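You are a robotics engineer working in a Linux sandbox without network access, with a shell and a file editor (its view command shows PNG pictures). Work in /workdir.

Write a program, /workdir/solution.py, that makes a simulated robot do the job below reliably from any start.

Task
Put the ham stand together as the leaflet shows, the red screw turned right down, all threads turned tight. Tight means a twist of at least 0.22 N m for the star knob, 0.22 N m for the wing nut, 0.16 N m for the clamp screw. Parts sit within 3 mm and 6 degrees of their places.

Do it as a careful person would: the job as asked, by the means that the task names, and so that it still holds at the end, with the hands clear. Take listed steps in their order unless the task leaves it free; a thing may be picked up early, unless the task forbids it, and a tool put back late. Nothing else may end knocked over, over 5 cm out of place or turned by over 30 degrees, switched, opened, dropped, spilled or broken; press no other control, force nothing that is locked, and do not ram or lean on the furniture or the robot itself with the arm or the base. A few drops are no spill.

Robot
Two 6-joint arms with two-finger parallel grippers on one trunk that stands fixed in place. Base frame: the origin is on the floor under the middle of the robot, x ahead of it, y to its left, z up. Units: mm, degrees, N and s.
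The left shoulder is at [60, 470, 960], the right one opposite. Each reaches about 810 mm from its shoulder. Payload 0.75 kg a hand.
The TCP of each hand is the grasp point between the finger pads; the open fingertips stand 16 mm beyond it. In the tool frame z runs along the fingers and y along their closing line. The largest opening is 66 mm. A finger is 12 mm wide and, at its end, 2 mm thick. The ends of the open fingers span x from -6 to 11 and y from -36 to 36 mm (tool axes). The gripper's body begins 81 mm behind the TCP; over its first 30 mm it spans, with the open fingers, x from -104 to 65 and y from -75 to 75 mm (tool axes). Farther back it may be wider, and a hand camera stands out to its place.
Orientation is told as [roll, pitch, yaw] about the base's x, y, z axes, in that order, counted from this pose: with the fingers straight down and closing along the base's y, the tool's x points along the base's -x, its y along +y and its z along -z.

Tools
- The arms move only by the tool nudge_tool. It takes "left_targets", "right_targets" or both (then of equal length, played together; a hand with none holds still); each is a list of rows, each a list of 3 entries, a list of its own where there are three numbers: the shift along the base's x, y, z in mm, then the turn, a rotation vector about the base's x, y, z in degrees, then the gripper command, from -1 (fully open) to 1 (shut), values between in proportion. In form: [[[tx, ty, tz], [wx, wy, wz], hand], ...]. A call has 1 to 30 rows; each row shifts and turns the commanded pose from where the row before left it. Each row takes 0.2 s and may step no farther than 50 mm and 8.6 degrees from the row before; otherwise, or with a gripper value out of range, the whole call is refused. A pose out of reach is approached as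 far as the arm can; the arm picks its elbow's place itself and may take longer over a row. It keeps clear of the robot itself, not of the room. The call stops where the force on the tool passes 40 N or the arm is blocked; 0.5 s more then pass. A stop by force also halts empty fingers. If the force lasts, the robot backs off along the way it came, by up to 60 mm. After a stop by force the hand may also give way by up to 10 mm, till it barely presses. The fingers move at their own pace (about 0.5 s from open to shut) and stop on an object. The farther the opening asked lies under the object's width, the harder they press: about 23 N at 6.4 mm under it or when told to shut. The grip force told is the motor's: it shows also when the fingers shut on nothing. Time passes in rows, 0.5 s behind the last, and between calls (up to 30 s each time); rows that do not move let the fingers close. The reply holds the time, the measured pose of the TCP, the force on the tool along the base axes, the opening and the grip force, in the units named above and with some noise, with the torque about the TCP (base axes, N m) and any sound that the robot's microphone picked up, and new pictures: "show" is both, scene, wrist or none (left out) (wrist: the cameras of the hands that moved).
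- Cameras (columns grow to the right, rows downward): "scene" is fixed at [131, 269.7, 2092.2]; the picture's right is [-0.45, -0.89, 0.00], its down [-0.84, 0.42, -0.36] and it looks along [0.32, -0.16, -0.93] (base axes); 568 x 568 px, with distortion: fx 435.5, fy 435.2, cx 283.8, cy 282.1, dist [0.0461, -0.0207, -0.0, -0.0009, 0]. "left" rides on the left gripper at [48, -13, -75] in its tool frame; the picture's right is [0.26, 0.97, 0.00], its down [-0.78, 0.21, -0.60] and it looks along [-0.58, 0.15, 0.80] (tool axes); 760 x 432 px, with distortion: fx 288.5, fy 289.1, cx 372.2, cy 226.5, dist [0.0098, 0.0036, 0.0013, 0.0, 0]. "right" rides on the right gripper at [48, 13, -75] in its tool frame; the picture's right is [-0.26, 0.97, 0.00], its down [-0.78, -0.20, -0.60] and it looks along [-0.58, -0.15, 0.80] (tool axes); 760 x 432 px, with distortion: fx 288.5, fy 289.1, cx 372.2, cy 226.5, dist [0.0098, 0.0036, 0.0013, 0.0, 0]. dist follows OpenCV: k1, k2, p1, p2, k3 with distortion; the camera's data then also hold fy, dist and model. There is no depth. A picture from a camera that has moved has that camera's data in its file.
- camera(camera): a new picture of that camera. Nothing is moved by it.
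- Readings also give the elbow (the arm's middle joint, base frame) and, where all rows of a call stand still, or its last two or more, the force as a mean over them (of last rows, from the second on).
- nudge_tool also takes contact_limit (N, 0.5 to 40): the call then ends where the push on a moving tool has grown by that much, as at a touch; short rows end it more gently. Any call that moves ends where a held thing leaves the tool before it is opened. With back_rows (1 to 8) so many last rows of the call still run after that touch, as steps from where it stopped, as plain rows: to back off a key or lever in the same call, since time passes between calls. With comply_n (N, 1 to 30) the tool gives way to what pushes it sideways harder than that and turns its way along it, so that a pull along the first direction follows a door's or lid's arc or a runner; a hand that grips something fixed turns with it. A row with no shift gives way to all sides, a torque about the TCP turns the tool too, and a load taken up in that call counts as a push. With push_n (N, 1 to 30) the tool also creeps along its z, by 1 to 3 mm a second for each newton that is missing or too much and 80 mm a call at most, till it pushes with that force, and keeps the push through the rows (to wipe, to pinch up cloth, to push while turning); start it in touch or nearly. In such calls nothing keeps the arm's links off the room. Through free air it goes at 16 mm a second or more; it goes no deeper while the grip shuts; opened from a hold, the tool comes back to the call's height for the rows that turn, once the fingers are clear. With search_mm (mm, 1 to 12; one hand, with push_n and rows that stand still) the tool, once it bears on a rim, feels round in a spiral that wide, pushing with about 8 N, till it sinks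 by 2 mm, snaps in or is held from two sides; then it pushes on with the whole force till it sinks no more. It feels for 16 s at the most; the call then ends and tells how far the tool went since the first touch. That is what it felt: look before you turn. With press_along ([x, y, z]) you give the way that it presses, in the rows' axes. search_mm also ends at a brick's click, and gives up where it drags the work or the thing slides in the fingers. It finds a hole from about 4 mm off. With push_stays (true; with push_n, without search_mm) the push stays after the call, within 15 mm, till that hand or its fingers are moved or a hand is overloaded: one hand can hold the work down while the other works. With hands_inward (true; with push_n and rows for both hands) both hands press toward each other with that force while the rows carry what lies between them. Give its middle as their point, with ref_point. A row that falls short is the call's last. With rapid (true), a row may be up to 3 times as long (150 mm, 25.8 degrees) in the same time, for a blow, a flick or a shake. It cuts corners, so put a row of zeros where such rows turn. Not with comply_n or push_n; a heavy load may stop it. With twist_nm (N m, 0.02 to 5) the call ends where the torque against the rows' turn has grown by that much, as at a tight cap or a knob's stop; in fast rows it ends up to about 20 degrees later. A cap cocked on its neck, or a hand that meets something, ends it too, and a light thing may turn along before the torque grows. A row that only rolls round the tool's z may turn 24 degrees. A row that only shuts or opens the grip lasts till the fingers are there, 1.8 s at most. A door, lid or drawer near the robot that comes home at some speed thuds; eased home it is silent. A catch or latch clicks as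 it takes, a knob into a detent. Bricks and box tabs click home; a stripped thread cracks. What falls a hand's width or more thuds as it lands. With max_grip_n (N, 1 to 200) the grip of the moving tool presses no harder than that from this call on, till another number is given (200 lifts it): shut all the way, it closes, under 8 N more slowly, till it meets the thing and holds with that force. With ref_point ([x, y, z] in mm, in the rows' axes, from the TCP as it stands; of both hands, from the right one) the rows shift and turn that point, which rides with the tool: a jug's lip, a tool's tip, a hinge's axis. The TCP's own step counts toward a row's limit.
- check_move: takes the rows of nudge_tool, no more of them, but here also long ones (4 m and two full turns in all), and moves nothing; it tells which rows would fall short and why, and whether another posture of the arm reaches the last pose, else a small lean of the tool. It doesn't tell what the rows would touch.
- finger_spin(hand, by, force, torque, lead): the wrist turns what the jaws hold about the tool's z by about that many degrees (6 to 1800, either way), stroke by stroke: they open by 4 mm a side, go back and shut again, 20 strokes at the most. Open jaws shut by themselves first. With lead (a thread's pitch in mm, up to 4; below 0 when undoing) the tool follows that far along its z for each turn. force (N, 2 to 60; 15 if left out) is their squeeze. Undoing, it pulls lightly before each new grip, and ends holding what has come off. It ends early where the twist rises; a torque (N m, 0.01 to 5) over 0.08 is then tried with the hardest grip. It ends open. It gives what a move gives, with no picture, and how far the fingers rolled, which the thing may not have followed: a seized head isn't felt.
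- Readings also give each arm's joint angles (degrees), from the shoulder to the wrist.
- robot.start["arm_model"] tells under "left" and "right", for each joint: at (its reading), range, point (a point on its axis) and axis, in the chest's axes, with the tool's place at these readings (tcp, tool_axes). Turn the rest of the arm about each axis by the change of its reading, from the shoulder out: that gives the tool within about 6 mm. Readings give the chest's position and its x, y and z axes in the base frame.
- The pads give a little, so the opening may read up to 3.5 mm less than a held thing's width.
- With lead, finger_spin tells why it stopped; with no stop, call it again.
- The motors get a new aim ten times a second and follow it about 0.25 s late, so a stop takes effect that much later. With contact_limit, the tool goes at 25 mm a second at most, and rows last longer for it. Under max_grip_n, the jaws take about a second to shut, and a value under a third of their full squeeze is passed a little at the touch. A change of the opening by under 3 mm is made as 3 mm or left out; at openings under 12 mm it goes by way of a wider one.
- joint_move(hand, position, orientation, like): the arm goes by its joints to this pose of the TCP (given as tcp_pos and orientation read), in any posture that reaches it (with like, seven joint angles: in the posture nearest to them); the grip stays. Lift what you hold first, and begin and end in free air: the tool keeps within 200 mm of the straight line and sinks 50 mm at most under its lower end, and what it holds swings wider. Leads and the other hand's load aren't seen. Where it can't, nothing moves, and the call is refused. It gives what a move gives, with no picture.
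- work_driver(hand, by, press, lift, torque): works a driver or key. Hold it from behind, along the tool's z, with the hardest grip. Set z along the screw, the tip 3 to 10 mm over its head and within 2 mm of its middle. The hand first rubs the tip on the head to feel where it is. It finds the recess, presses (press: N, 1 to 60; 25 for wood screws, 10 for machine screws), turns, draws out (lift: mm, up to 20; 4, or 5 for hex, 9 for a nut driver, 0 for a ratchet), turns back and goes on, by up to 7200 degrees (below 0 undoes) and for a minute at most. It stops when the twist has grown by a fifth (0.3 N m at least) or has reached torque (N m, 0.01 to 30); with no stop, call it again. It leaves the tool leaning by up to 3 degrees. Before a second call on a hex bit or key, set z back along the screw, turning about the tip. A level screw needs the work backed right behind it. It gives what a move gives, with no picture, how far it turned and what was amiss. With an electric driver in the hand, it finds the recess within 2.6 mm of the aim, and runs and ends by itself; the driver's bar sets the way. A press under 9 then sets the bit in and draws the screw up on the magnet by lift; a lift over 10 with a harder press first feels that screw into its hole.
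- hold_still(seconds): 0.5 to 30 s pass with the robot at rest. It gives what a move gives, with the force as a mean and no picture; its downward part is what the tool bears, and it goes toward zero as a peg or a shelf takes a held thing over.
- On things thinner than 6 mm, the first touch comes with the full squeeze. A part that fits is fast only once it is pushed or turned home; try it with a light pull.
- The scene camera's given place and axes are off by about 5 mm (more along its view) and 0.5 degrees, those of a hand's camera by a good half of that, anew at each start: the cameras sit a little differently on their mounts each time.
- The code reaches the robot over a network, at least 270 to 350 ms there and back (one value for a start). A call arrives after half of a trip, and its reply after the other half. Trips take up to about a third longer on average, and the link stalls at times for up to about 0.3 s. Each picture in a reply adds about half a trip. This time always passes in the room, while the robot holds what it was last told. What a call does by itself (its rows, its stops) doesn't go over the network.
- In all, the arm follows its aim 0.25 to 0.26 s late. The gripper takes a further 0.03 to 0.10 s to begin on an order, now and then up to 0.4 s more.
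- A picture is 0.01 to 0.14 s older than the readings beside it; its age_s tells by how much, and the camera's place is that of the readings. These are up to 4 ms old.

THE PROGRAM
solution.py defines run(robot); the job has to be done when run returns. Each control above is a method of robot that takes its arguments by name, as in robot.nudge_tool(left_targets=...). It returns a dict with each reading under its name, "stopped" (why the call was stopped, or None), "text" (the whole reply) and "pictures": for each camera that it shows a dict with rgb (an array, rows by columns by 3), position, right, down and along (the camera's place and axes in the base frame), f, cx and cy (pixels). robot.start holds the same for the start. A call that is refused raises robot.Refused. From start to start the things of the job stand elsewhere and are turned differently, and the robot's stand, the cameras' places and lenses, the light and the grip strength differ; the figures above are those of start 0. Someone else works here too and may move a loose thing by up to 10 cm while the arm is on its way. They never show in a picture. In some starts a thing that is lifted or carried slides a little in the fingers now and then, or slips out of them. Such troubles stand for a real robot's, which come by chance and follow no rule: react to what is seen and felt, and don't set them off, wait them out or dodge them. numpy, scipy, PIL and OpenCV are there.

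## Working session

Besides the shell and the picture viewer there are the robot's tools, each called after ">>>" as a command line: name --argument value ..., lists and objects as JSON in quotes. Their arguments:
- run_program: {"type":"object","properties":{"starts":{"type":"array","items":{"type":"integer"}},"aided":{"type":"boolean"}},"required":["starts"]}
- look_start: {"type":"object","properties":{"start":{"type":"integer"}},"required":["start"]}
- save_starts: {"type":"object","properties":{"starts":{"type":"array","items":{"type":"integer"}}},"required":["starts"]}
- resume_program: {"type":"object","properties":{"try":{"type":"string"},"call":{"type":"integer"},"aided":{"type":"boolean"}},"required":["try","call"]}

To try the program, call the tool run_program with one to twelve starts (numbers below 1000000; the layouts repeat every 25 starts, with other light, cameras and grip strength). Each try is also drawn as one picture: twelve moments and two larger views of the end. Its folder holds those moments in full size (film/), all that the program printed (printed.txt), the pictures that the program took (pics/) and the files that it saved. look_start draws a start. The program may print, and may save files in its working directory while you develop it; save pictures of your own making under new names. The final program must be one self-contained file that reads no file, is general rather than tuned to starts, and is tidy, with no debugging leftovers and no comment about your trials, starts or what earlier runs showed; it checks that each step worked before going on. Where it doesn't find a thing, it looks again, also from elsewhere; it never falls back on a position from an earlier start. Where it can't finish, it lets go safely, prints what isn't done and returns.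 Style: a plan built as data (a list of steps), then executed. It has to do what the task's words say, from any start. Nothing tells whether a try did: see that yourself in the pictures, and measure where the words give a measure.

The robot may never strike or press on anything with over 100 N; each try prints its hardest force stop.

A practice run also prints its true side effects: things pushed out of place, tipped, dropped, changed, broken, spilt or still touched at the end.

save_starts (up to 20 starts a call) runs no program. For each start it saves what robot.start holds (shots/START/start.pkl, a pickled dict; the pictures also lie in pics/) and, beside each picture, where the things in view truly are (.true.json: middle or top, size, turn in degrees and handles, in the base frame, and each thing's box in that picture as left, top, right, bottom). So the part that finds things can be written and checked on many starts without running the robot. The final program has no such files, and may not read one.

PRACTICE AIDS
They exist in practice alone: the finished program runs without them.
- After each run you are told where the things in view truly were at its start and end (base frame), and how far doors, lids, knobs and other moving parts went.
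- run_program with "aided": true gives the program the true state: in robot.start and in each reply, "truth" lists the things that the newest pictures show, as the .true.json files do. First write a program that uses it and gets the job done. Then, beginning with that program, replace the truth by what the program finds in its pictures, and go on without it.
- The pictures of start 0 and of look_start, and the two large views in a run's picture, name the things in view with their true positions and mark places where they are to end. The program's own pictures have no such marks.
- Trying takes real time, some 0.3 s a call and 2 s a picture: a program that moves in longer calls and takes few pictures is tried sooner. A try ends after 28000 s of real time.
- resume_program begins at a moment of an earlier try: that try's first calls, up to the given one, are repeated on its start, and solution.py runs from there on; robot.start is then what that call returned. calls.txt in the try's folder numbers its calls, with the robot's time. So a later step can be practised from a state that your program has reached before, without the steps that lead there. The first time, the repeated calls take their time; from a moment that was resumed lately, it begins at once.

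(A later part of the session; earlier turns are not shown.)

```bash
cd /workdir; cat src/80_job.py
```

```text
# ---------------------------------------------------------------------------------------------
# A part in the hand.
# ---------------------------------------------------------------------------------------------
PADS = np.array([(PAD_MIDDLE, side * 12, FINGERTIP - 7) for side in (-1, 1)])
LEVEL = np.diag([1, 1, 0.12])       # weights under which the height hardly counts
SPIRAL = np.array([0.17 * a * np.array([np.cos(a), np.sin(a), 0]) for a in 3.3 * np.sqrt(np.arange(1, 49))])
CIRCLE = np.array([3 * np.array([np.cos(a), np.sin(a), 0]) for a in np.radians(range(0, 721, 60))])


@dataclass
class Held:
    part: Part
    arm: Arm
    pinch: Pinch
    hold: np.ndarray        # the tool in the part's frame
    misses: int = 0         # how often it has failed to go into its seat

    @property
    def pose(self):
        return self.arm.tool @ inverse(self.hold)

    @property
    def load(self):
        return apply(inverse(self.hold), self.part.shape.skin)

    @property
    def has_width(self):
        """Whether the fingers stand as far apart as the pinch should leave them."""
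        return max(self.pinch.width - 6.5, 0.7) < self.arm.opening < self.pinch.width + 5.5

    @property
    def can_be_seated(self):
        lines = twins(self.part.kind)[:, :3, :3] @ unit(np.array(self.pinch.line, float))
        square = abs(lines @ self.hold[:3, 1]).max() > np.cos(np.radians(20 if self.part.shape.symmetry == 6 else 10))
        return square and self.has_width and self.misses < 3

    def check(self, others=()):
        """Fits the part between the fingers, where it may have slid; returns the view."""
        arm, part = self.arm, self.part
        view, tool, part.pose = arm.look(self.pinch.width), arm.tool, self.pose

        def fitted(holds, spread, reaches):
            fits = [refine({part.kind: part.shape}, tool @ inverse(hold), [view], spread, reaches, axes=tool[:3, :3]) for hold in holds]
            judge(part.kind, fits, [view], (), part.centre)
            return max(fits, key=lambda fit: fit.score + 0.02 * (fit is fits[0]))

        fit = fitted((self.hold, *others), (0.7, 0.3, 0.7, 0.7, 1.5, 0.7), (2, 1.2, 0.8))
        if fit.score < SURE_FIT or displacement(part.kind, fit.pose, part.pose) > 1.5:
            pivots = [about(self.pinch.point, degrees * self.hold[:3, 1]) @ self.hold for degrees in (0, -12, 12, -30, 30, -55, 55)]
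            slid = fitted(pivots, (5, 0.6, 5, 2, 15, 2), (8, 5, 3, 2, 1.2, 0.8))
            fit = slid if slid.score > max(fit.score + 0.07, GOOD_FIT) else fit
        if arm.opening < 0.7 and (self.pinch.width > 4 or fit.score < GOOD_FIT):
            raise Lost('the part has slipped out of the fingers')
        if fit.score > GOOD_FIT:
            part.pose, self.hold = fit.pose, inverse(fit.pose) @ tool
        return view

    def enter(self, step, seat):
        """Feels the part onto its post or into its hole; tells whether it went in."""
        arm, shape, entry = self.arm, self.part.shape, shifted(seat, step.depth * EZ)
        underside = shape.high[2] * (seat[2, 2] < 0)
        noses = apply(inverse(self.hold), [(x, 0, underside) for x in {-step.spread, step.spread}])
        over, goals = shifted(entry, 3.5 * EZ) @ self.hold, apply(entry @ self.hold, noses)
        needed = min(3.5, 0.6 * (step.lead_in or step.depth))

        def sunk():
            return np.min(goals[:, 2] - apply(arm.tool, noses)[:, 2])

        def rub(offsets):
            arm.follow([pressed + arm.fix(touch, noses, goals + offset, LEVEL) - touch for offset in offsets], free=False)

        arm.slide(over, 6)
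        if arm.trim(over, noses, LEVEL, 0.45) > 5 or sunk() < -12:
            return False
        pressed = arm.solve(shifted(arm.tool, -(7 - sunk()) * EZ))
        arm.follow(np.linspace(arm.joints, pressed, 7)[1:], free=False)
        touch = arm.joints
        for offsets in np.split(np.vstack([np.zeros((4, 3)), SPIRAL]), 13):
            if sunk() < needed:
                rub(offsets)
        if step.shallow:
            pressed = arm.solve(shifted(arm.place(pressed), -3 * EZ))
            rub([*CIRCLE, np.zeros(3)])
        return sunk() >= needed

    def lower(self, drop):
        """Takes the part that has just gone in down to where it is let go; tells whether it got there."""
        goal = drop.pose[2, 3] + drop.fall
        self.arm.slide(shifted(self.arm.tool, (goal - 3 * (drop.fall == 0) - self.pose[2, 3]) * EZ), 7, free=False)
        self.check()
        return self.pose[2, 3] < goal + 5

    def start_thread(self, room):
        """Gives a threaded part its first turn, in the hold that it came in."""
        arm, opening = self.arm, self.pinch.opening
        tools = np.array([about(self.pose[:3, 3], -degrees * EZ) @ arm.tool for degrees in range(0, 121, 6)])
        free = np.cumprod(room.risk(arm, tools, opening) + room.risk(arm, backed(tools, 35), opening) < 16)
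        if free.sum() > 1:
            arm.follow(arm.solve(shifted(tools[free > 0], -2.5 * EZ)), free=False)

    def touch_down(self, drop):
        tool = shifted(drop.pose, drop.fall * EZ) @ self.hold
        self.arm.slide(shifted(tool, 5 * EZ), 8)
        self.arm.slide(shifted(tool, -3.5 * EZ * (drop.fall == 0)), 3, free=False)


# ---------------------------------------------------------------------------------------------
# Turning a threaded part tight.
# ---------------------------------------------------------------------------------------------
PITCH = 1.25
TURNING = {'nut': (13.5, 46), 'knob': (21.5, 45), 'screw': (38, 41)}    # the height of the grip and the jaws' opening
TWIST_MARGIN = 0.1


def longest_run(free):
    """The last index and the length of the longest stretch of true values in a ring."""
    best, length = (0, 0), 0
    for k, value in enumerate(np.tile(free, 2)):
        length = min(length + 1, len(free)) if value else 0
        best = max(best, (length, -k))
    return -best[1], best[0]


class Thread:
    """A leaning hand swings round the thread's axis, between two bearings: clockwise shut, and back open."""

    def __init__(self, bench, part, step, seat):
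        self.bench, self.part, self.step, self.seat = bench, part, step, seat
        self.grip_height, self.opening = TURNING[part.kind]
        self.height, self.yaw = part.pose[2, 3] - seat[2, 3], heading(part.pose[:3, 0])
        _, self.arm, self.hold, self.first, self.span = max(self.options(), key=lambda option: option[0])
        if self.span < 30:
            raise Trouble('there is no room to turn it')

    def options(self):
        """Ways to turn it: their worth, the arm, the hold, the first bearing and the length of a stroke."""
        room, bearings = self.bench.room(self.part), np.arange(0, 360, 5)
        for arm, tilt in itertools.product(self.bench.arms, range(-60, 61, 6)):
            hold = pose(self.grip_height * EZ, aim(0, tilt)) @ pose((-PAD_MIDDLE, 0, 8.5 - FINGERTIP))
            low, high = (np.array([self.placed(up, bearing) @ hold for bearing in bearings]) for up in (0, self.height))
            risk, wrist = room.risk_along(arm, [low, high, backed(high, 25)], self.opening), arm.solve(low)[:, 3:]
            risk[abs(wrist - np.roll(wrist, 1, 0)).max(1) > 15] = np.inf
            for limit in (3, 5, 8):
                last, length = longest_run(risk < limit)
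                span, spare = 5 * min(length - 1, 36), 5 * max(length - 37, 0) / 2
                yield min(span, 100 + span / 5) - 5 * limit - abs(tilt) / 6, arm, hold, 5 * last - spare, span

    def placed(self, height, bearing):
        return pose(self.seat[:3, 3] + height * EZ, turn(bearing * EZ))

    def tool(self, bearing, sink=0.0):
        return self.placed(self.height - sink, bearing) @ self.hold

    def swing(self, start, stop, sink=0.0, **options):
        count = int(abs(stop - start) / 7.5) + 2
        tools = [self.tool(*how) for how in np.linspace((start, 0), (stop, sink), count)[1:]]
        self.arm.follow(self.arm.solve(np.array(tools)), wait=True, **options)

    def best_start(self):
        """The earliest bearing at which the jaws get a square hold."""
        starts = self.first - np.arange(0, self.span - 20)
        across = abs(wrap(starts - self.yaw, 180))
        fitting = starts[(across < 25) | (across > 78)] if self.part.kind == 'nut' else starts
        return fitting[0] if len(fitting) else self.first

    def watch(self):
        """Fits how far the part has turned and sunk."""
        part, view = self.part, self.arm.look()
        part.pose, blockers = self.placed(self.height, self.yaw), self.bench.blockers(part.centre, part)
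        fits = [refine({part.kind: part.shape}, part.pose @ spun(EZ, yaw), [view], (0.4, 0.4, 2, 0.3, 0.3, 15), (4, 2, 1.2, 0.8), blockers)
                for yaw in np.arange(0, 360 / part.shape.symmetry, 30)]
        judge(part.kind, fits, [view], blockers)
        fit = max(fits, key=lambda fit: fit.score + 0.02 * (fit is fits[0]))
        if presence(part.kind, fit.pose, view, blockers) < 0.25:
            raise Trouble('it is not to be seen on its thread')
        if fit.score > GOOD_FIT:
            self.height, self.yaw = max(fit.pose[2, 3] - self.seat[2, 3], 0), heading(fit.pose[:3, 0])

    def stroke(self, start):
        """Grips and turns; tells the bearing that it ends at, and whether the twist stopped it."""
        arm, end, stopped = self.arm, self.first - self.span, False
        arm.trim(self.tool(start), PADS, LEVEL, 1.0)
        arm.width = 0
        try:
            self.swing(start, end, min(self.height, PITCH * (start - end) / 360), free=False, twist_nm=self.step.twist + TWIST_MARGIN)
        except Stopped as stop:
            stopped = not stop.is_slip
        end = start + wrap(heading((arm.tool @ inverse(self.hold))[:3, 0]) - start + 90) - 90
        self.yaw, self.height = self.yaw + end - start, max(self.height - PITCH * (start - end) / 360, 0)
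        self.part.pose, arm.width = self.placed(self.height, self.yaw), self.opening
        return end, stopped

    def tighten(self):
        """Strokes until the part is down and its twist has stopped the hand twice running."""
        arm, bearing, stops, turned, top = self.arm, self.best_start(), 0, 0, self.height
        self.bench.go(arm, arm.solve(backed(self.tool(bearing), 25)), self.bench.room(), opening=self.opening)
        try:
            arm.slide(self.tool(bearing), 8)
            for count in itertools.count():
                if self.part.kind == 'nut' or count % 5 == 0 or stops:
                    self.watch()
                if stops >= 2 and self.height < 2.5:
                    return
                if stops >= 6 or count > 150:
                    raise Trouble('it does not turn down')
                if top - self.height < PITCH * turned / 360 / 2 - 2.5:
                    self.part.seated = False
                    raise Trouble('its thread does not take')
                start = self.best_start()
                if abs(start - bearing) > 4:
                    self.swing(bearing, start)
                end, stopped = self.stroke(start)
                stops, turned, bearing = (stops + 1) * stopped, turned + start - end, self.best_start()
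                self.swing(end, bearing)
        finally:
            arm.slide(backed(arm.tool, 25), 8)


# ---------------------------------------------------------------------------------------------
# Carrying out a step.
# ---------------------------------------------------------------------------------------------
class Job(Bench):
    held = None

    def do(self, step):
        """Works until the step is seen to be done, going on from whatever state a mishap leaves."""
        self.shunned, self.looked_after, views, knocks = [], [], [], 0
        for _ in range(20):
            try:
                views = views or self.study_seat(step)
                if step.part not in self.parts:
                    step.part = self.next_part(step)
                if not step.part.seated:
                    planner = Planner(self.arms, self.room(step.part), step, self.seat(step))
                    self.held = self.held or self.take(step.part, planner)
                    self.deliver(planner, views)
                if step.part.seated and self.confirm(step):
                    if step.twist:
                        Thread(self, step.part, step, self.seat(step)).tighten()
                    return
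            except Trouble as trouble:
                print(f'{step.name}: {trouble}')
                knocks += isinstance(trouble, Stopped) and not trouble.is_slip
                if knocks > 2:
                    raise GiveUp('the arm keeps running into something') from trouble
                if isinstance(trouble, Lost):
                    self.give_up_on(step)
        raise GiveUp('too many tries')

    def give_up_on(self, step):
        """Deals with a part that has gone astray: it may have dropped into its seat, or lie anywhere near."""
        part, dropped, self.held = step.part, self.held, None
        if dropped and norm((part.centre - apply(self.seat(step), part.shape.middle))[:2]) < 12:
            part.seated, part.pose = True, shifted(self.seat(step), (step.depth - step.lead_in) * bool(step.twist) * EZ)
        else:
            self.forget(part)

    def host(self, step):
        return next((other for other in PLAN if other.kind == step.host), None)

    def seat(self, step):
        host = self.host(step)
        return nearest_twin(host.kind, host.part.pose, host.seat) @ inverse(host.seat) @ step.seat if host else self.board @ step.seat

    def study_seat(self, step):
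        """Two close views of the post or hole that a part goes to."""
        views = self.looks_at(apply(self.seat(step), step.depth * EZ), (110, 140, 180), 2)
        self.fit_seat(step, views)
        return views

    def fit_seat(self, step, views):
        def refitted(model, placement, spread, blockers):
            fit = refine(model, placement, views, spread, (3, 2, 1.2, 1.2), blockers)
            return fit.pose if fit.share > 0.4 and norm(apply(fit.pose @ inverse(placement), place) - place) < 3.5 else placement

        place, host = step.seat[:3, 3], self.host(step)
        self.board = refitted(STAND, np.eye(4), (1.5, 1.5, 0.3, 0.05, 0.05, 0.4), self.blockers(place))
        if host:
            host.part.pose = refitted({host.kind: host.part.shape}, self.board @ host.seat, (1, 1, 0.3, 0.2, 0.2, 1),
                                      self.blockers(place, host.part))

    def next_part(self, step):
        """The loose part of the step's kind that is easiest to build in."""
        if self.missing(step.kind):
            self.search(step.kind)
        loose = [part for part in self.parts if part.kind == step.kind and not part.seated]
        if len(loose) > 1:
            loose.sort(key=lambda part: Planner(self.arms, self.room(part), step, self.seat(step)).pick(part.pose).cost)
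        if not loose:
            raise GiveUp('the part is nowhere to be seen')
        return loose[0]

    def approach(self, part, planner):
        """Brings an open hand before a part and looks until the pick is sure."""
        views = []
        for _ in range(6):
            pick, planned = planner.pick(part.pose), part.pose
            if pick.cost == np.inf:
                self.locate(part, self.looks_at(part.centre, (120, 160, 210), 3))
                raise Trouble('there is no way to take hold of the part')
            arm, before = pick.arm, backed(pick.tool, 40)
            views = [view for view in views if view.arm is arm]
            if not views:
                views = self.looks_at(part.centre, (120, 160, 210), 1, arm, [(before @ arm.mount)[:3, 3]])
                self.locate(part, views)
            if displacement(part.kind, planned, part.pose) < 7:
                with self.shunning(pick.tool):
                    self.go(arm, arm.solve(before), self.room(), opening=pick.opening)
                views.append(arm.look())
                self.locate(part, views)
                self.catch_up(part, views)
                motion = part.pose @ inverse(planned)
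                pick.tool, pick.pose = motion @ pick.tool, motion @ pick.pose
                if displacement(part.kind, planned, part.pose) < 7 and pick_risk(planner.room, arm, pick.tool[None], pick.opening) < np.inf:
                    return pick
                self.shunned.append(pick.tool)
        raise Trouble('the views of the part do not agree')

    @contextmanager
    def shunning(self, tool):
        """Keeps later plans away from a tool pose if there is trouble with it now."""
        try:
            yield
        except Trouble:
            self.shunned.append(tool)
            raise

    def take(self, part, planner):
        pick = self.approach(part, planner)
        arm, pinch = pick.arm, pick.grasp.pinch
        with self.shunning(pick.tool):
            try:
                for back, pace in ((14, 12), (-0.5, 5)):
                    arm.slide(backed(pick.tool, back), pace)
                    miss = arm.trim(backed(pick.tool, back), PADS, pick.tool[:3, :3] * (1, 1, 0.35 if back < 0 else 0.1), 0.6)
                if miss > 3:
                    raise Trouble('the hand is held up')
                arm.grip(0)
                as_it_lay, line = inverse(pick.pose) @ arm.tool, unit(np.array(pinch.line, float))
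                squared_up = about(pinch.point, swing(as_it_lay[:3, 1], line * np.sign(line @ as_it_lay[:3, 1]))) @ as_it_lay
                holds = [shifted(hold, hold[:3, 1] * (hold[:3, 1] @ (pinch.point - hold[:3, 3]))) for hold in (squared_up, as_it_lay)]
                held = Held(part, arm, pinch, holds[0])
                if not held.has_width:
                    raise Trouble('the fingers have missed their hold')
            except Trouble:
                self.withdraw(arm, pick.opening)
                raise
        self.held = held
        in_seat = norm((part.centre - planner.seat[:3, 3])[:2]) < 6
        arm.slide(shifted(arm.tool, max(30, in_seat * (planner.step.entry + 15 - part.pose[2, 3])) * EZ), 8)
        held.check(holds[1:])
        return held

    def withdraw(self, arm, opening):
        arm.relax()
        arm.grip(opening)
        arm.anchor()
        arm.slide(backed(arm.tool, 35), 8)

    def let_go(self, placement, seated=False):
        held, self.held = self.held, None
        held.part.pose, held.part.seated = placement, seated
        self.withdraw(held.arm, held.pinch.opening)

    def deliver(self, planner, views):
        """Takes the held part to its seat, or to a place for a new hold."""
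        held, step, arm = self.held, planner.step, self.held.arm
        if not held.has_width:
            held.check()
        for _ in range(8):
            drop, planned = planner.drop(arm, held.hold, held.pinch, held.can_be_seated), held.hold
            if drop.cost == np.inf:
                raise GiveUp('there is no place to bring the part to')
            hover = shifted(drop.pose, (step.depth * drop.is_seat + HOVER) * EZ) @ held.hold
            with self.shunning(hover):
                self.go(arm, arm.solve(hover), planner.room, held.load)
            view = held.check()
            if displacement(step.kind, inverse(planned), inverse(held.hold)) > 4:
                continue
            if not drop.is_seat:
                self.shunned.append(drop.pose @ held.hold)
                held.touch_down(drop)
                return self.let_go(drop.rest)
            self.fit_seat(step, views + [view])
            drop.pose = self.seat(step) @ inverse(planner.seat) @ drop.pose
            if self.insert(step, drop, planner.room):
                return self.let_go(held.pose if step.twist else self.seat(step), seated=True)
            held.misses += 1
            arm.relax()
            arm.slide(shifted(arm.tool, max(hover[2, 3] - arm.tool[2, 3], 20) * EZ), 8)
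            held.check()
        raise Trouble('the part keeps shifting in the fingers')

    def insert(self, step, drop, room):
        """Puts the held part onto its post or into its hole; tells whether it may be let go."""
        held = self.held
        try:
            if not held.enter(step, drop.pose):
                return False
            if not step.twist:
                return held.lower(drop)
            held.check()
            if held.pose[2, 3] > drop.pose[2, 3] + step.depth - 0.4 * step.lead_in:
                return False
            held.start_thread(room)
            return True
        except Stopped:
            held.check()
            return False

    def confirm(self, step):
        """Tells whether the step's part is seen in its seat, or on its thread; if not, it counts as loose again."""
        part, seat = step.part, self.seat(step)
        views, blockers = [], self.blockers(part.centre, part)
        for enough in (GOOD_FIT + 0.1, GOOD_FIT - 0.2):
            views += self.looks_at(part.centre, (120, 150, 190), 2, unlike=[view.pose[:3, 3] for view in views])
            spread, yaws = ((1, 1, 3, 2, 2, 20), range(0, 360 // part.shape.symmetry, 30)) if step.twist else ((1.5, 1.5, 2, 3, 3, 2), [0])
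            fits = [refine({part.kind: part.shape}, part.pose @ spun(EZ, yaw), views, spread, (5, 3, 2, 1.2, 1.2), blockers) for yaw in yaws]
            fit = judge(part.kind, fits, views, blockers)[0]
            if fit.score > enough and step.accepts(inverse(seat) @ fit.pose):
                part.pose = pose(seat[:3, 3] * (1, 1, 0) + fit.pose[2, 3] * EZ, turn(heading(fit.pose[:3, 0]) * EZ)) if step.twist else seat
                return True
        part.seated = False
        self.locate(part, views)
        return False

    def stand_down(self):
        """Puts down what is still held and takes the hands away."""
        with suppress(Trouble):
            if self.held:
                held, room = self.held, self.room(self.held.part)
                step = next(step for step in PLAN if step.part is held.part)
                drop = Planner(self.arms, room, step, self.seat(step)).drop(held.arm, held.hold, held.pinch, False)
                self.go(held.arm, held.arm.solve(shifted(drop.pose, HOVER * EZ) @ held.hold), room, held.load)
                held.touch_down(drop)
                self.let_go(drop.rest)
        if self.held:
            self.let_go(self.held.pose)
        self.park()
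```

```bash
cd /workdir; export OPENBLAS_NUM_THREADS=1; (nohup python lab3.py 016_start8 016_start9 016_start13 > lab_a.log 2>&1 &) ; (nohup python lab3.py 016_start10 016_start11 016_start12 > lab_b.log 2>&1 &); cat src/30_arm.py src/35_room.py
```

```text
# ---------------------------------------------------------------------------------------------
# The arms. Joint angles are degrees, poses here are told from the shoulder.
# ---------------------------------------------------------------------------------------------
ELBOW_OUT, UPPER_ARM, FOREARM, HAND = 60.0, 300.0, 300.0, 199.8
SHOULDERS = {'left': np.array([60.0, 470.0, 960.0]), 'right': np.array([60.0, -470.0, 960.0])}
JOINT_LOW = np.array([-170, -95, 24, -165, 12, -168.0])
JOINT_HIGH = np.array([170, 67, 160, 165, 123, 168.0])
FINGERS_DOWN = np.diag([-1.0, 1.0, -1.0])
WIDEST = 66.0
COUNTER = 900.0


class Trouble(Exception):
    """Something did not come out as it should."""


class Stopped(Trouble):
    """The robot ended a move early."""

    @property
    def is_slip(self):
        return 'left the tool' in str(self)


class NoWay(Trouble):
    """Something stands between the arm and its goal."""


class Lost(Trouble):
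    """A part is not where it was thought to be."""


class GiveUp(Exception):
    """Further tries are of no use."""


def hinge(axis, degrees):
    """Rotation matrices about the base's y (axis 1) or z (axis 2) for an array of angles."""
    c, s = np.cos(np.radians(degrees)), np.sin(np.radians(degrees))
    i, j = (axis + 1) % 3, (axis + 2) % 3
    matrix = np.zeros(np.shape(degrees) + (3, 3))
    matrix[..., axis, axis], matrix[..., i, i], matrix[..., j, j] = 1, c, c
    matrix[..., i, j], matrix[..., j, i] = -s, s
    return matrix


def links(joints):
    """The elbow's and the wrist's place and the tool's rotation."""
    q = np.moveaxis(np.asarray(joints, float), -1, 0)
    upper = hinge(2, q[0]) @ hinge(1, q[1])
    fore = upper @ hinge(1, q[2])
    elbow = upper @ np.array([ELBOW_OUT, 0, UPPER_ARM])
    return elbow, elbow + FOREARM * fore[..., 2], fore @ hinge(2, q[3]) @ hinge(1, q[4]) @ hinge(2, q[5])


def forward(joints):
    _, wrist, rotation = links(joints)
    tool = np.zeros(wrist.shape[:-1] + (4, 4))
    tool[..., :3, :3], tool[..., :3, 3], tool[..., 3, 3] = rotation, wrist + HAND * rotation[..., 2], 1
    return tool


def backward(tool):
    """The joint angles for tool poses, elbow up; out of reach, the elbow's angle is below its range."""
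    wrist = tool[..., :3, 3] - HAND * tool[..., :3, 2]
    upper, lead = np.hypot(ELBOW_OUT, UPPER_ARM), np.arctan2(ELBOW_OUT, UPPER_ARM)
    bend = np.arccos(np.clip((np.sum(wrist ** 2, -1) - upper ** 2 - FOREARM ** 2) / (2 * upper * FOREARM), -1, 1))
    waist = np.degrees(np.arctan2(wrist[..., 1], wrist[..., 0]))
    shoulder = np.degrees(np.arctan2(np.hypot(wrist[..., 0], wrist[..., 1]), wrist[..., 2]) - lead
                          - np.arctan2(FOREARM * np.sin(bend), upper + FOREARM * np.cos(bend)))
    elbow = np.degrees(bend + lead)
    w = np.swapaxes(hinge(2, waist) @ hinge(1, shoulder + elbow), -1, -2) @ tool[..., :3, :3]
    hand = np.degrees([np.arctan2(w[..., 1, 2], w[..., 0, 2]), np.arccos(np.clip(w[..., 2, 2], -1, 1)),
                       np.arctan2(w[..., 2, 1], -w[..., 2, 0])])
    return np.stack([waist, shoulder, elbow, *hand], -1)


def leeway(joints):
    """How many degrees the joint that is nearest to the end of its working range has left."""
    return np.minimum(joints - JOINT_LOW, JOINT_HIGH - joints).min(-1)


def strain(joints):
    """How bad postures are: near the end of a joint's range, and stretched out, where the arm is least steady."""
    spare = np.stack([leeway(joints) / 4, (joints[..., 2] - JOINT_LOW[2]) / 12])
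    return np.where(spare[0] > 0, 2.5 * np.exp(-abs(spare)).sum(0), np.inf)


def aim(bearing, tilt, roll=0.0):
    """The tool's rotation with the fingers leaning out of the vertical toward a bearing."""
    return hinge(2, bearing) @ hinge(1, -np.asarray(tilt)) @ FINGERS_DOWN @ hinge(2, -np.asarray(roll))


def droop(joints):
    """How far the soft joints give way to the arm's weight, and the friction that holds each back."""
    elbow, wrist, rotation = links(joints)
    q = np.moveaxis(np.asarray(joints, float), -1, 0)
    hand, fore = wrist + HAND / 2 * rotation[..., 2], (elbow + wrist) / 2
    upper = 0.4 * elbow + 0.7 * fore + 0.9 * hand
    lower = 0.7 * fore + 0.9 * hand - 1.6 * elbow
    outward = hinge(2, q[0])[..., 0]
    shoulder, bend, none = np.sum(upper * outward, -1) / 102, np.sum(lower * outward, -1) / 102, 0 * q[0]
    pitch_axis = (hinge(2, q[0]) @ hinge(1, q[1] + q[2]) @ hinge(2, q[3]))[..., 1]
    load = np.cross(hand - wrist, -EZ) * 0.9 / 102
    sag = [none, 0.16 * shoulder, 0.17 * bend, 0.8 * np.sum(load * unit(wrist - elbow), -1),
           0.3 * np.sum(load * pitch_axis, -1), none]
    friction = [none + 0.28, 0.15 + 0.06 * abs(shoulder), none + 0.45, none + 0.13, none + 0.11, none + 0.22]
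    return np.stack(sag, -1), np.stack(friction, -1)


class Arm:
    """One arm: its readings, its calibration and the rows that move it."""

    def __init__(self, robot, side):
        self.robot, self.side = robot, side
        self.read(robot.start)
        self.base = pose(SHOULDERS[side])       # the shoulder in the world
        self.offsets = np.zeros(6)              # true joint angles less their readings
        self.given_mount = inverse(forward(self.joints)) @ self.camera_pose(robot.start['pictures'][side])
        self.mount = self.given_mount           # the camera in the tool's frame
        self.way = np.zeros(6)                  # the way that each joint has last moved
        self.aimed = self.joints - 0.75 * droop(self.joints)[0]
        self.width = self.opening
        self.hand = 1 if side == 'left' else -1
        self.parked = backward(pose([190, 0, 200], aim(0, 0))) + 60 * self.hand * np.eye(6)[0]

    def read(self, reply):
        side = self.side
        rotation = Rotation.from_euler('xyz', reply[side + '_orientation'], degrees=True).as_matrix()
        self.joints = backward(pose(reply[side + '_tcp_pos'] - SHOULDERS[side], rotation @ FINGERS_DOWN))
        self.opening = reply[side + '_opening']
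        self.force, self.torque = np.array(reply[side + '_ft_force']), np.array(reply[side + '_wrist_torque'])

    def camera_pose(self, picture):
        return shifted(picture_pose(picture), -SHOULDERS[self.side])

    def place(self, joints):
        """Where the tool truly is at these readings."""
        return self.base @ forward(joints + self.offsets)

    def solve(self, tool):
        return backward(inverse(self.base) @ tool) - self.offsets

    @property
    def tool(self):
        return self.place(self.joints)

    def send(self, aims, wait=False, **options):
        """Commands joint angles as rows, after waiting for the fingers if told so."""
        last, grip = forward(self.aimed), float(np.clip(1 - 2 * self.width / WIDEST, -1, 1))
        rows = [[[0, 0, 0], [0, 0, 0], grip]] * wait
        for joints in aims:
            goal = forward(joints)
            shift, spin = goal[:3, 3] - last[:3, 3], turn_vector(goal[:3, :3] @ last[:3, :3].T)
            count = int(max(norm(shift) / 49, norm(spin) / 8.5)) + 1
            rows += [[(shift / count).tolist(), (spin / count).tolist(), grip]] * count
            last, self.aimed = goal, joints
        for first in range(0, len(rows), 30):
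            reply = self.robot.nudge_tool(**{self.side + '_targets': rows[first:first + 30]}, **options)
            self.read(reply)
            if reply['stopped']:
                self.way[:] = 0
                self.anchor()
                raise Stopped(reply['stopped'])

    def anchor(self):
        """In free air: takes the readings as the result of what was last commanded."""
        sag, friction = droop(self.joints)
        self.aimed = self.joints - sag + friction * self.way

    def follow(self, path, free=True, **options):
        """Goes along joint angles, leading each joint by its sag and its friction."""
        path, reached, ways = np.asarray(path), self.joints.copy(), []
        for joints in path:
            moves = abs(joints - reached) > 0.08
            self.way[moves], reached[moves] = np.sign(joints - reached)[moves], joints[moves]
            ways.append(self.way.copy())
        sag, friction = droop(path)
        self.send(path - sag + friction * ways, **options)
        if free:
            self.anchor()

    def travel(self, stops):
        """Goes by the joints through some postures, easing off at the end."""
        path = [self.joints]
        for stop in stops:
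            start = path[-1]
            count = int(max(norm((forward(stop) - forward(start))[:3, 3]) / 40, norm(stop - start) / 11)) + 1
            path += [start + (stop - start) * k / count for k in range(1, count + 1)]
        ending = [path[-2] + (path[-1] - path[-2]) * share for share in (0.6, 0.9, 1.0)]
        self.follow(path[1:-1] + ending)

    def slide(self, goal, pace=12.0, **options):
        """Moves the tool straight to a pose, so many mm a row."""
        start = self.tool
        spin = norm(turn_vector(goal[:3, :3] @ start[:3, :3].T))
        count = int(max(norm(goal[:3, 3] - start[:3, 3]) / pace, spin / 6)) + 1
        shares = np.r_[np.arange(1, count), count - 0.3, count] / count
        self.follow(self.solve(np.array([blend(start, goal, share) for share in shares])), **options)

    def fix(self, joints, points, goals, weights, first=3):
        """Joint angles, changed from the wrist or the elbow on, that bring some points of the tool nearest to their goals."""
        movable = np.eye(6)[first:]
        placed = carry(self.place(joints + np.r_[np.zeros((1, 6)), 0.1 * movable]), points) @ weights
        slope = (placed[1:] - placed[0]).reshape(len(movable), -1) / 0.1
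        step = np.linalg.solve(slope @ slope.T + 0.1 * np.eye(len(movable)), slope @ (goals @ weights - placed[0]).ravel())
        return joints + step @ movable

    def trim(self, goal, points, weights, tolerance):
        """Makes up for what friction has left undone, with the finest joints that can; tells what is left."""
        goals = apply(goal, points)

        def miss(joints):
            return norm((apply(self.place(joints), points) - goals) @ weights, axis=1).max()

        for coarse in (True, True, True, True, False, False, False):
            wrist, elbow = (self.fix(self.joints, points, goals, weights, first) for first in (3, 2))
            fine = [joints for joints in (wrist, elbow) if miss(joints) < tolerance and abs(joints - self.joints).max() < 3]
            if miss(self.joints) > tolerance and (coarse or miss(self.joints) > miss(wrist) + tolerance / 2):
                self.follow([(*fine, self.solve(goal))[0] if coarse else wrist])
        return miss(self.joints)

    def relax(self):
        """Takes the push off what the hand touches."""
        self.way[:] = 0
        self.follow([self.joints], free=False)

    def grip(self, width):
        self.width = width
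        self.send([], wait=True)

    def look(self, held_width=0.0):
        """A view from the hand; a held thing spreads the fingers a little more than they read."""
        picture = self.robot.camera(camera=self.side)['pictures'][self.side]
        joints = backward(self.camera_pose(picture) @ inverse(self.given_mount))
        return View(picture, self, joints, np.clip(held_width - 0.5, self.opening, self.opening + 4))


# ---------------------------------------------------------------------------------------------
# What stands in the way.
# ---------------------------------------------------------------------------------------------
MAT = box((-110, 110), (-550, 550), (0, MAT_TOP))
WORKPLACE = [box((-134, 460), (-880, 880), (-30, 0)), MAT]
FITTINGS = ([lathe([(4.5, 0), (4.5, 19)], (70, y)) for y in (270, 340, 410, 470)]
            + [box((-22, 25), (y - 5, y + 5), (0, 16)) for y in (495, 445, -285, -335)]
            + [box((53, 87), (-414, -251), (0, 33)), box((54, 86), (-501, -469), (0, 25))]
            + [box((-86, -75), (y - 15, y + 15), (0, 25)) for y in (-115, 115)]
            + [box((-15, 15), (y - 5.5, y + 5.5), (0, 25)) for y in (-205.5, 205.5)])
CLUTTER = [box((395, 460), (-880, 880), (0, 330)), box((320, 400), (90, 880), (0, 330)),
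           box((-130, 110), (600, 880), (0, 4)), box((-80, 60), (615, 880), (0, 35)), box((170, 330), (715, 880), (0, 35)),
           box((158, 330), (454, 690), (0, 16)), box((198, 330), (480, 660), (0, 55)), box((186, 330), (260, 434), (0, 16)),
           box((155, 262), (133, 206), (0, 33)), box((160, 400), (-880, -685), (0, 25)), lathe([(72, 0), (72, 73)], (27, -690)),
           prism([(222, -530), (240, -680), (400, -680), (400, -505)], 0, 200)]
FURNITURE = Shape([MAT] + FITTINGS[4:10])
FINGER_SKIN = np.vstack([skin([np.vstack([FINGER[0][:4], (FINGER[0][:4] + FINGER[0][4:]) / 2])], 3.0),
                         skin(FINGER, 7.0)])
BODY_SKIN = skin(HAND_BODY, 11.0)
BODY_MARGIN = 5.0


def finger_skin(opening):
    return np.vstack([(FINGER_SKIN + (0, opening / 2, 0)) * (1, side, 1) for side in (-1, 1)])


class Relief:
    """Solids as seen from above: the height of what stands on each square millimetre."""
    CORNER, SIZE = np.array([-260, -880]), np.array([720, 1760])
    REACHES = (0, 1, 2, 4, 7, 12, 20)
    LINK_RADIUS = 42

    def __init__(self, solids, ground=None):
        top = np.full(self.SIZE, -400, np.float32) if ground is None else ground.top.copy()
        for solid in solids:
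            self.stamp(top, solid)
        self.top, self.spread = top, None

    def stamp(self, top, solid):
        low = np.clip(np.floor(solid.min(0)[:2]) - self.CORNER, 0, self.SIZE).astype(int)
        high = np.clip(np.ceil(solid.max(0)[:2]) + 1 - self.CORNER, 0, self.SIZE).astype(int)
        x, y = np.ogrid[low[0]:high[0], low[1]:high[1]]
        roof, floor = np.inf, -np.inf
        for a, b, c, d in planes_of(solid):
            height = -(a * (x + self.CORNER[0]) + b * (y + self.CORNER[1]) + d - 0.3) / (c if abs(c) > 1e-6 else 1e-6)
            roof, floor = (np.minimum(roof, height), floor) if c > -1e-6 else (roof, np.maximum(floor, height))
        patch = top[low[0]:high[0], low[1]:high[1]]
        np.maximum(patch, np.where(roof >= floor, roof - 0.3, -400), out=patch)

    def levels(self):
        """The relief, widened by each of the reaches and by the radius of the arm's links."""
        if self.spread is None:
            level, self.spread = np.round(self.top * 10).astype(np.int16), []
            for reach in range(self.REACHES[-1] + 1):
                if reach in self.REACHES:
                    self.spread.append(level.ravel())
                level = cv2.dilate(level, cv2.getStructuringElement((cv2.MORPH_CROSS, cv2.MORPH_RECT)[reach % 2], (3, 3)))
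            side = 2 * (self.LINK_RADIUS - self.REACHES[-1]) - 9
            self.spread.append(cv2.dilate(level, np.ones((side, side), np.uint8)).ravel())
        return self.spread

    def cells(self, points):
        x = np.clip((points[..., 0] + (0.5 - self.CORNER[0])).astype(np.int32), 0, self.SIZE[0] - 1)
        y = np.clip((points[..., 1] + (0.5 - self.CORNER[1])).astype(np.int32), 0, self.SIZE[1] - 1)
        return x * self.SIZE[1] + y

    def height(self, points, reach=0):
        return self.levels()[self.REACHES.index(reach)][self.cells(np.asarray(points))] / 10

    def clearance(self, poses, points):
        """The room, up to 20 mm, that is left round some points in each of many poses (below zero: they touch)."""
        levels, rooms = self.levels(), []
        for some in np.array_split(np.float32(poses), len(poses) // 100 + 1):
            placed = carry(some, np.float32(points))
            cells, z = self.cells(placed), 10 * placed[..., 2]
            room = np.full(z.shape, float(self.REACHES[-1]), np.float32)
            near = z < levels[-2][cells] + 10 * self.REACHES[-1]
            cells, z = cells[near], z[near]
            gaps = [reach ** 2 + (np.maximum(z - level[cells], 0) / 10) ** 2 for reach, level in zip(self.REACHES, levels[1:-1])]
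            room[near] = np.minimum(np.sqrt(np.min(gaps, axis=0)), (z - levels[0][cells]) / 10)
            rooms.append(room.min(-1))
        return np.concatenate(rooms)

    def room_for(self, arm, joints, points=None):
        """The clearance of an arm in each of some postures, with these points (tool frame) beside its body."""
        tools = arm.place(joints)
        elbow, wrist, _ = links(joints + arm.offsets)
        line = apply(arm.base, elbow[:, None] + (wrist - elbow)[:, None] * np.linspace(0, 1, 12)[:, None])
        room = np.minimum((line[..., 2] - self.levels()[-1][self.cells(line)] / 10).min(-1) - self.LINK_RADIUS,
                          self.clearance(tools, BODY_SKIN) - BODY_MARGIN)
        return room if points is None else np.minimum(room, self.clearance(tools, points))


@cache
def ground():
    return Relief(WORKPLACE + BOARD.pieces)


@cache
def furnishings():
    return Relief(FITTINGS + CLUTTER)


class Room:
    """The ground, which the fingertips may come close to, and the things on it, which they should not."""

    def __init__(self, solids, shunned=()):
        self.things, self.shunned = Relief(solids, furnishings()), shunned      # tool poses that have brought no luck
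        self.whole = Relief([], ground())
        np.maximum(self.whole.top, self.things.top, out=self.whole.top)

    def risk(self, arm, tools, opening):
        """How bad each of these tool poses is: infinite if out of reach or in touch with something."""
        joints, points = arm.solve(tools), finger_skin(opening)
        risk = strain(joints)
        for other in self.shunned:
            risk += 4 * np.exp(-np.sum(((tools - other) / (0.45, 0.45, 0.45, 15)) ** 2, axis=(1, 2)))
        for measure, least, weight, fade in ((lambda some: ground().clearance(tools[some], points), 0.8, 3, 1.5),
                                             (lambda some: self.whole.room_for(arm, joints[some]), 0, 5, 3),
                                             (lambda some: self.things.clearance(tools[some], points), 0.8, 10, 2.5)):
            some = np.isfinite(risk)
            if some.any():
                room = measure(some)
                risk[some] += np.where(room > least, weight * np.exp(-abs(room) / fade), np.inf)
        return risk

    def risk_along(self, arm, stages, opening):
        """The worst risk that each of some tools meets in going through stages."""
        risk = np.zeros(len(stages[0]))
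        for tools in stages:
            risk[leeway(arm.solve(tools)) <= 0] = np.inf
        for tools in stages:
            some = np.isfinite(risk)
            risk[some] = np.maximum(risk[some], self.risk(arm, tools[some], opening))
        return risk
```

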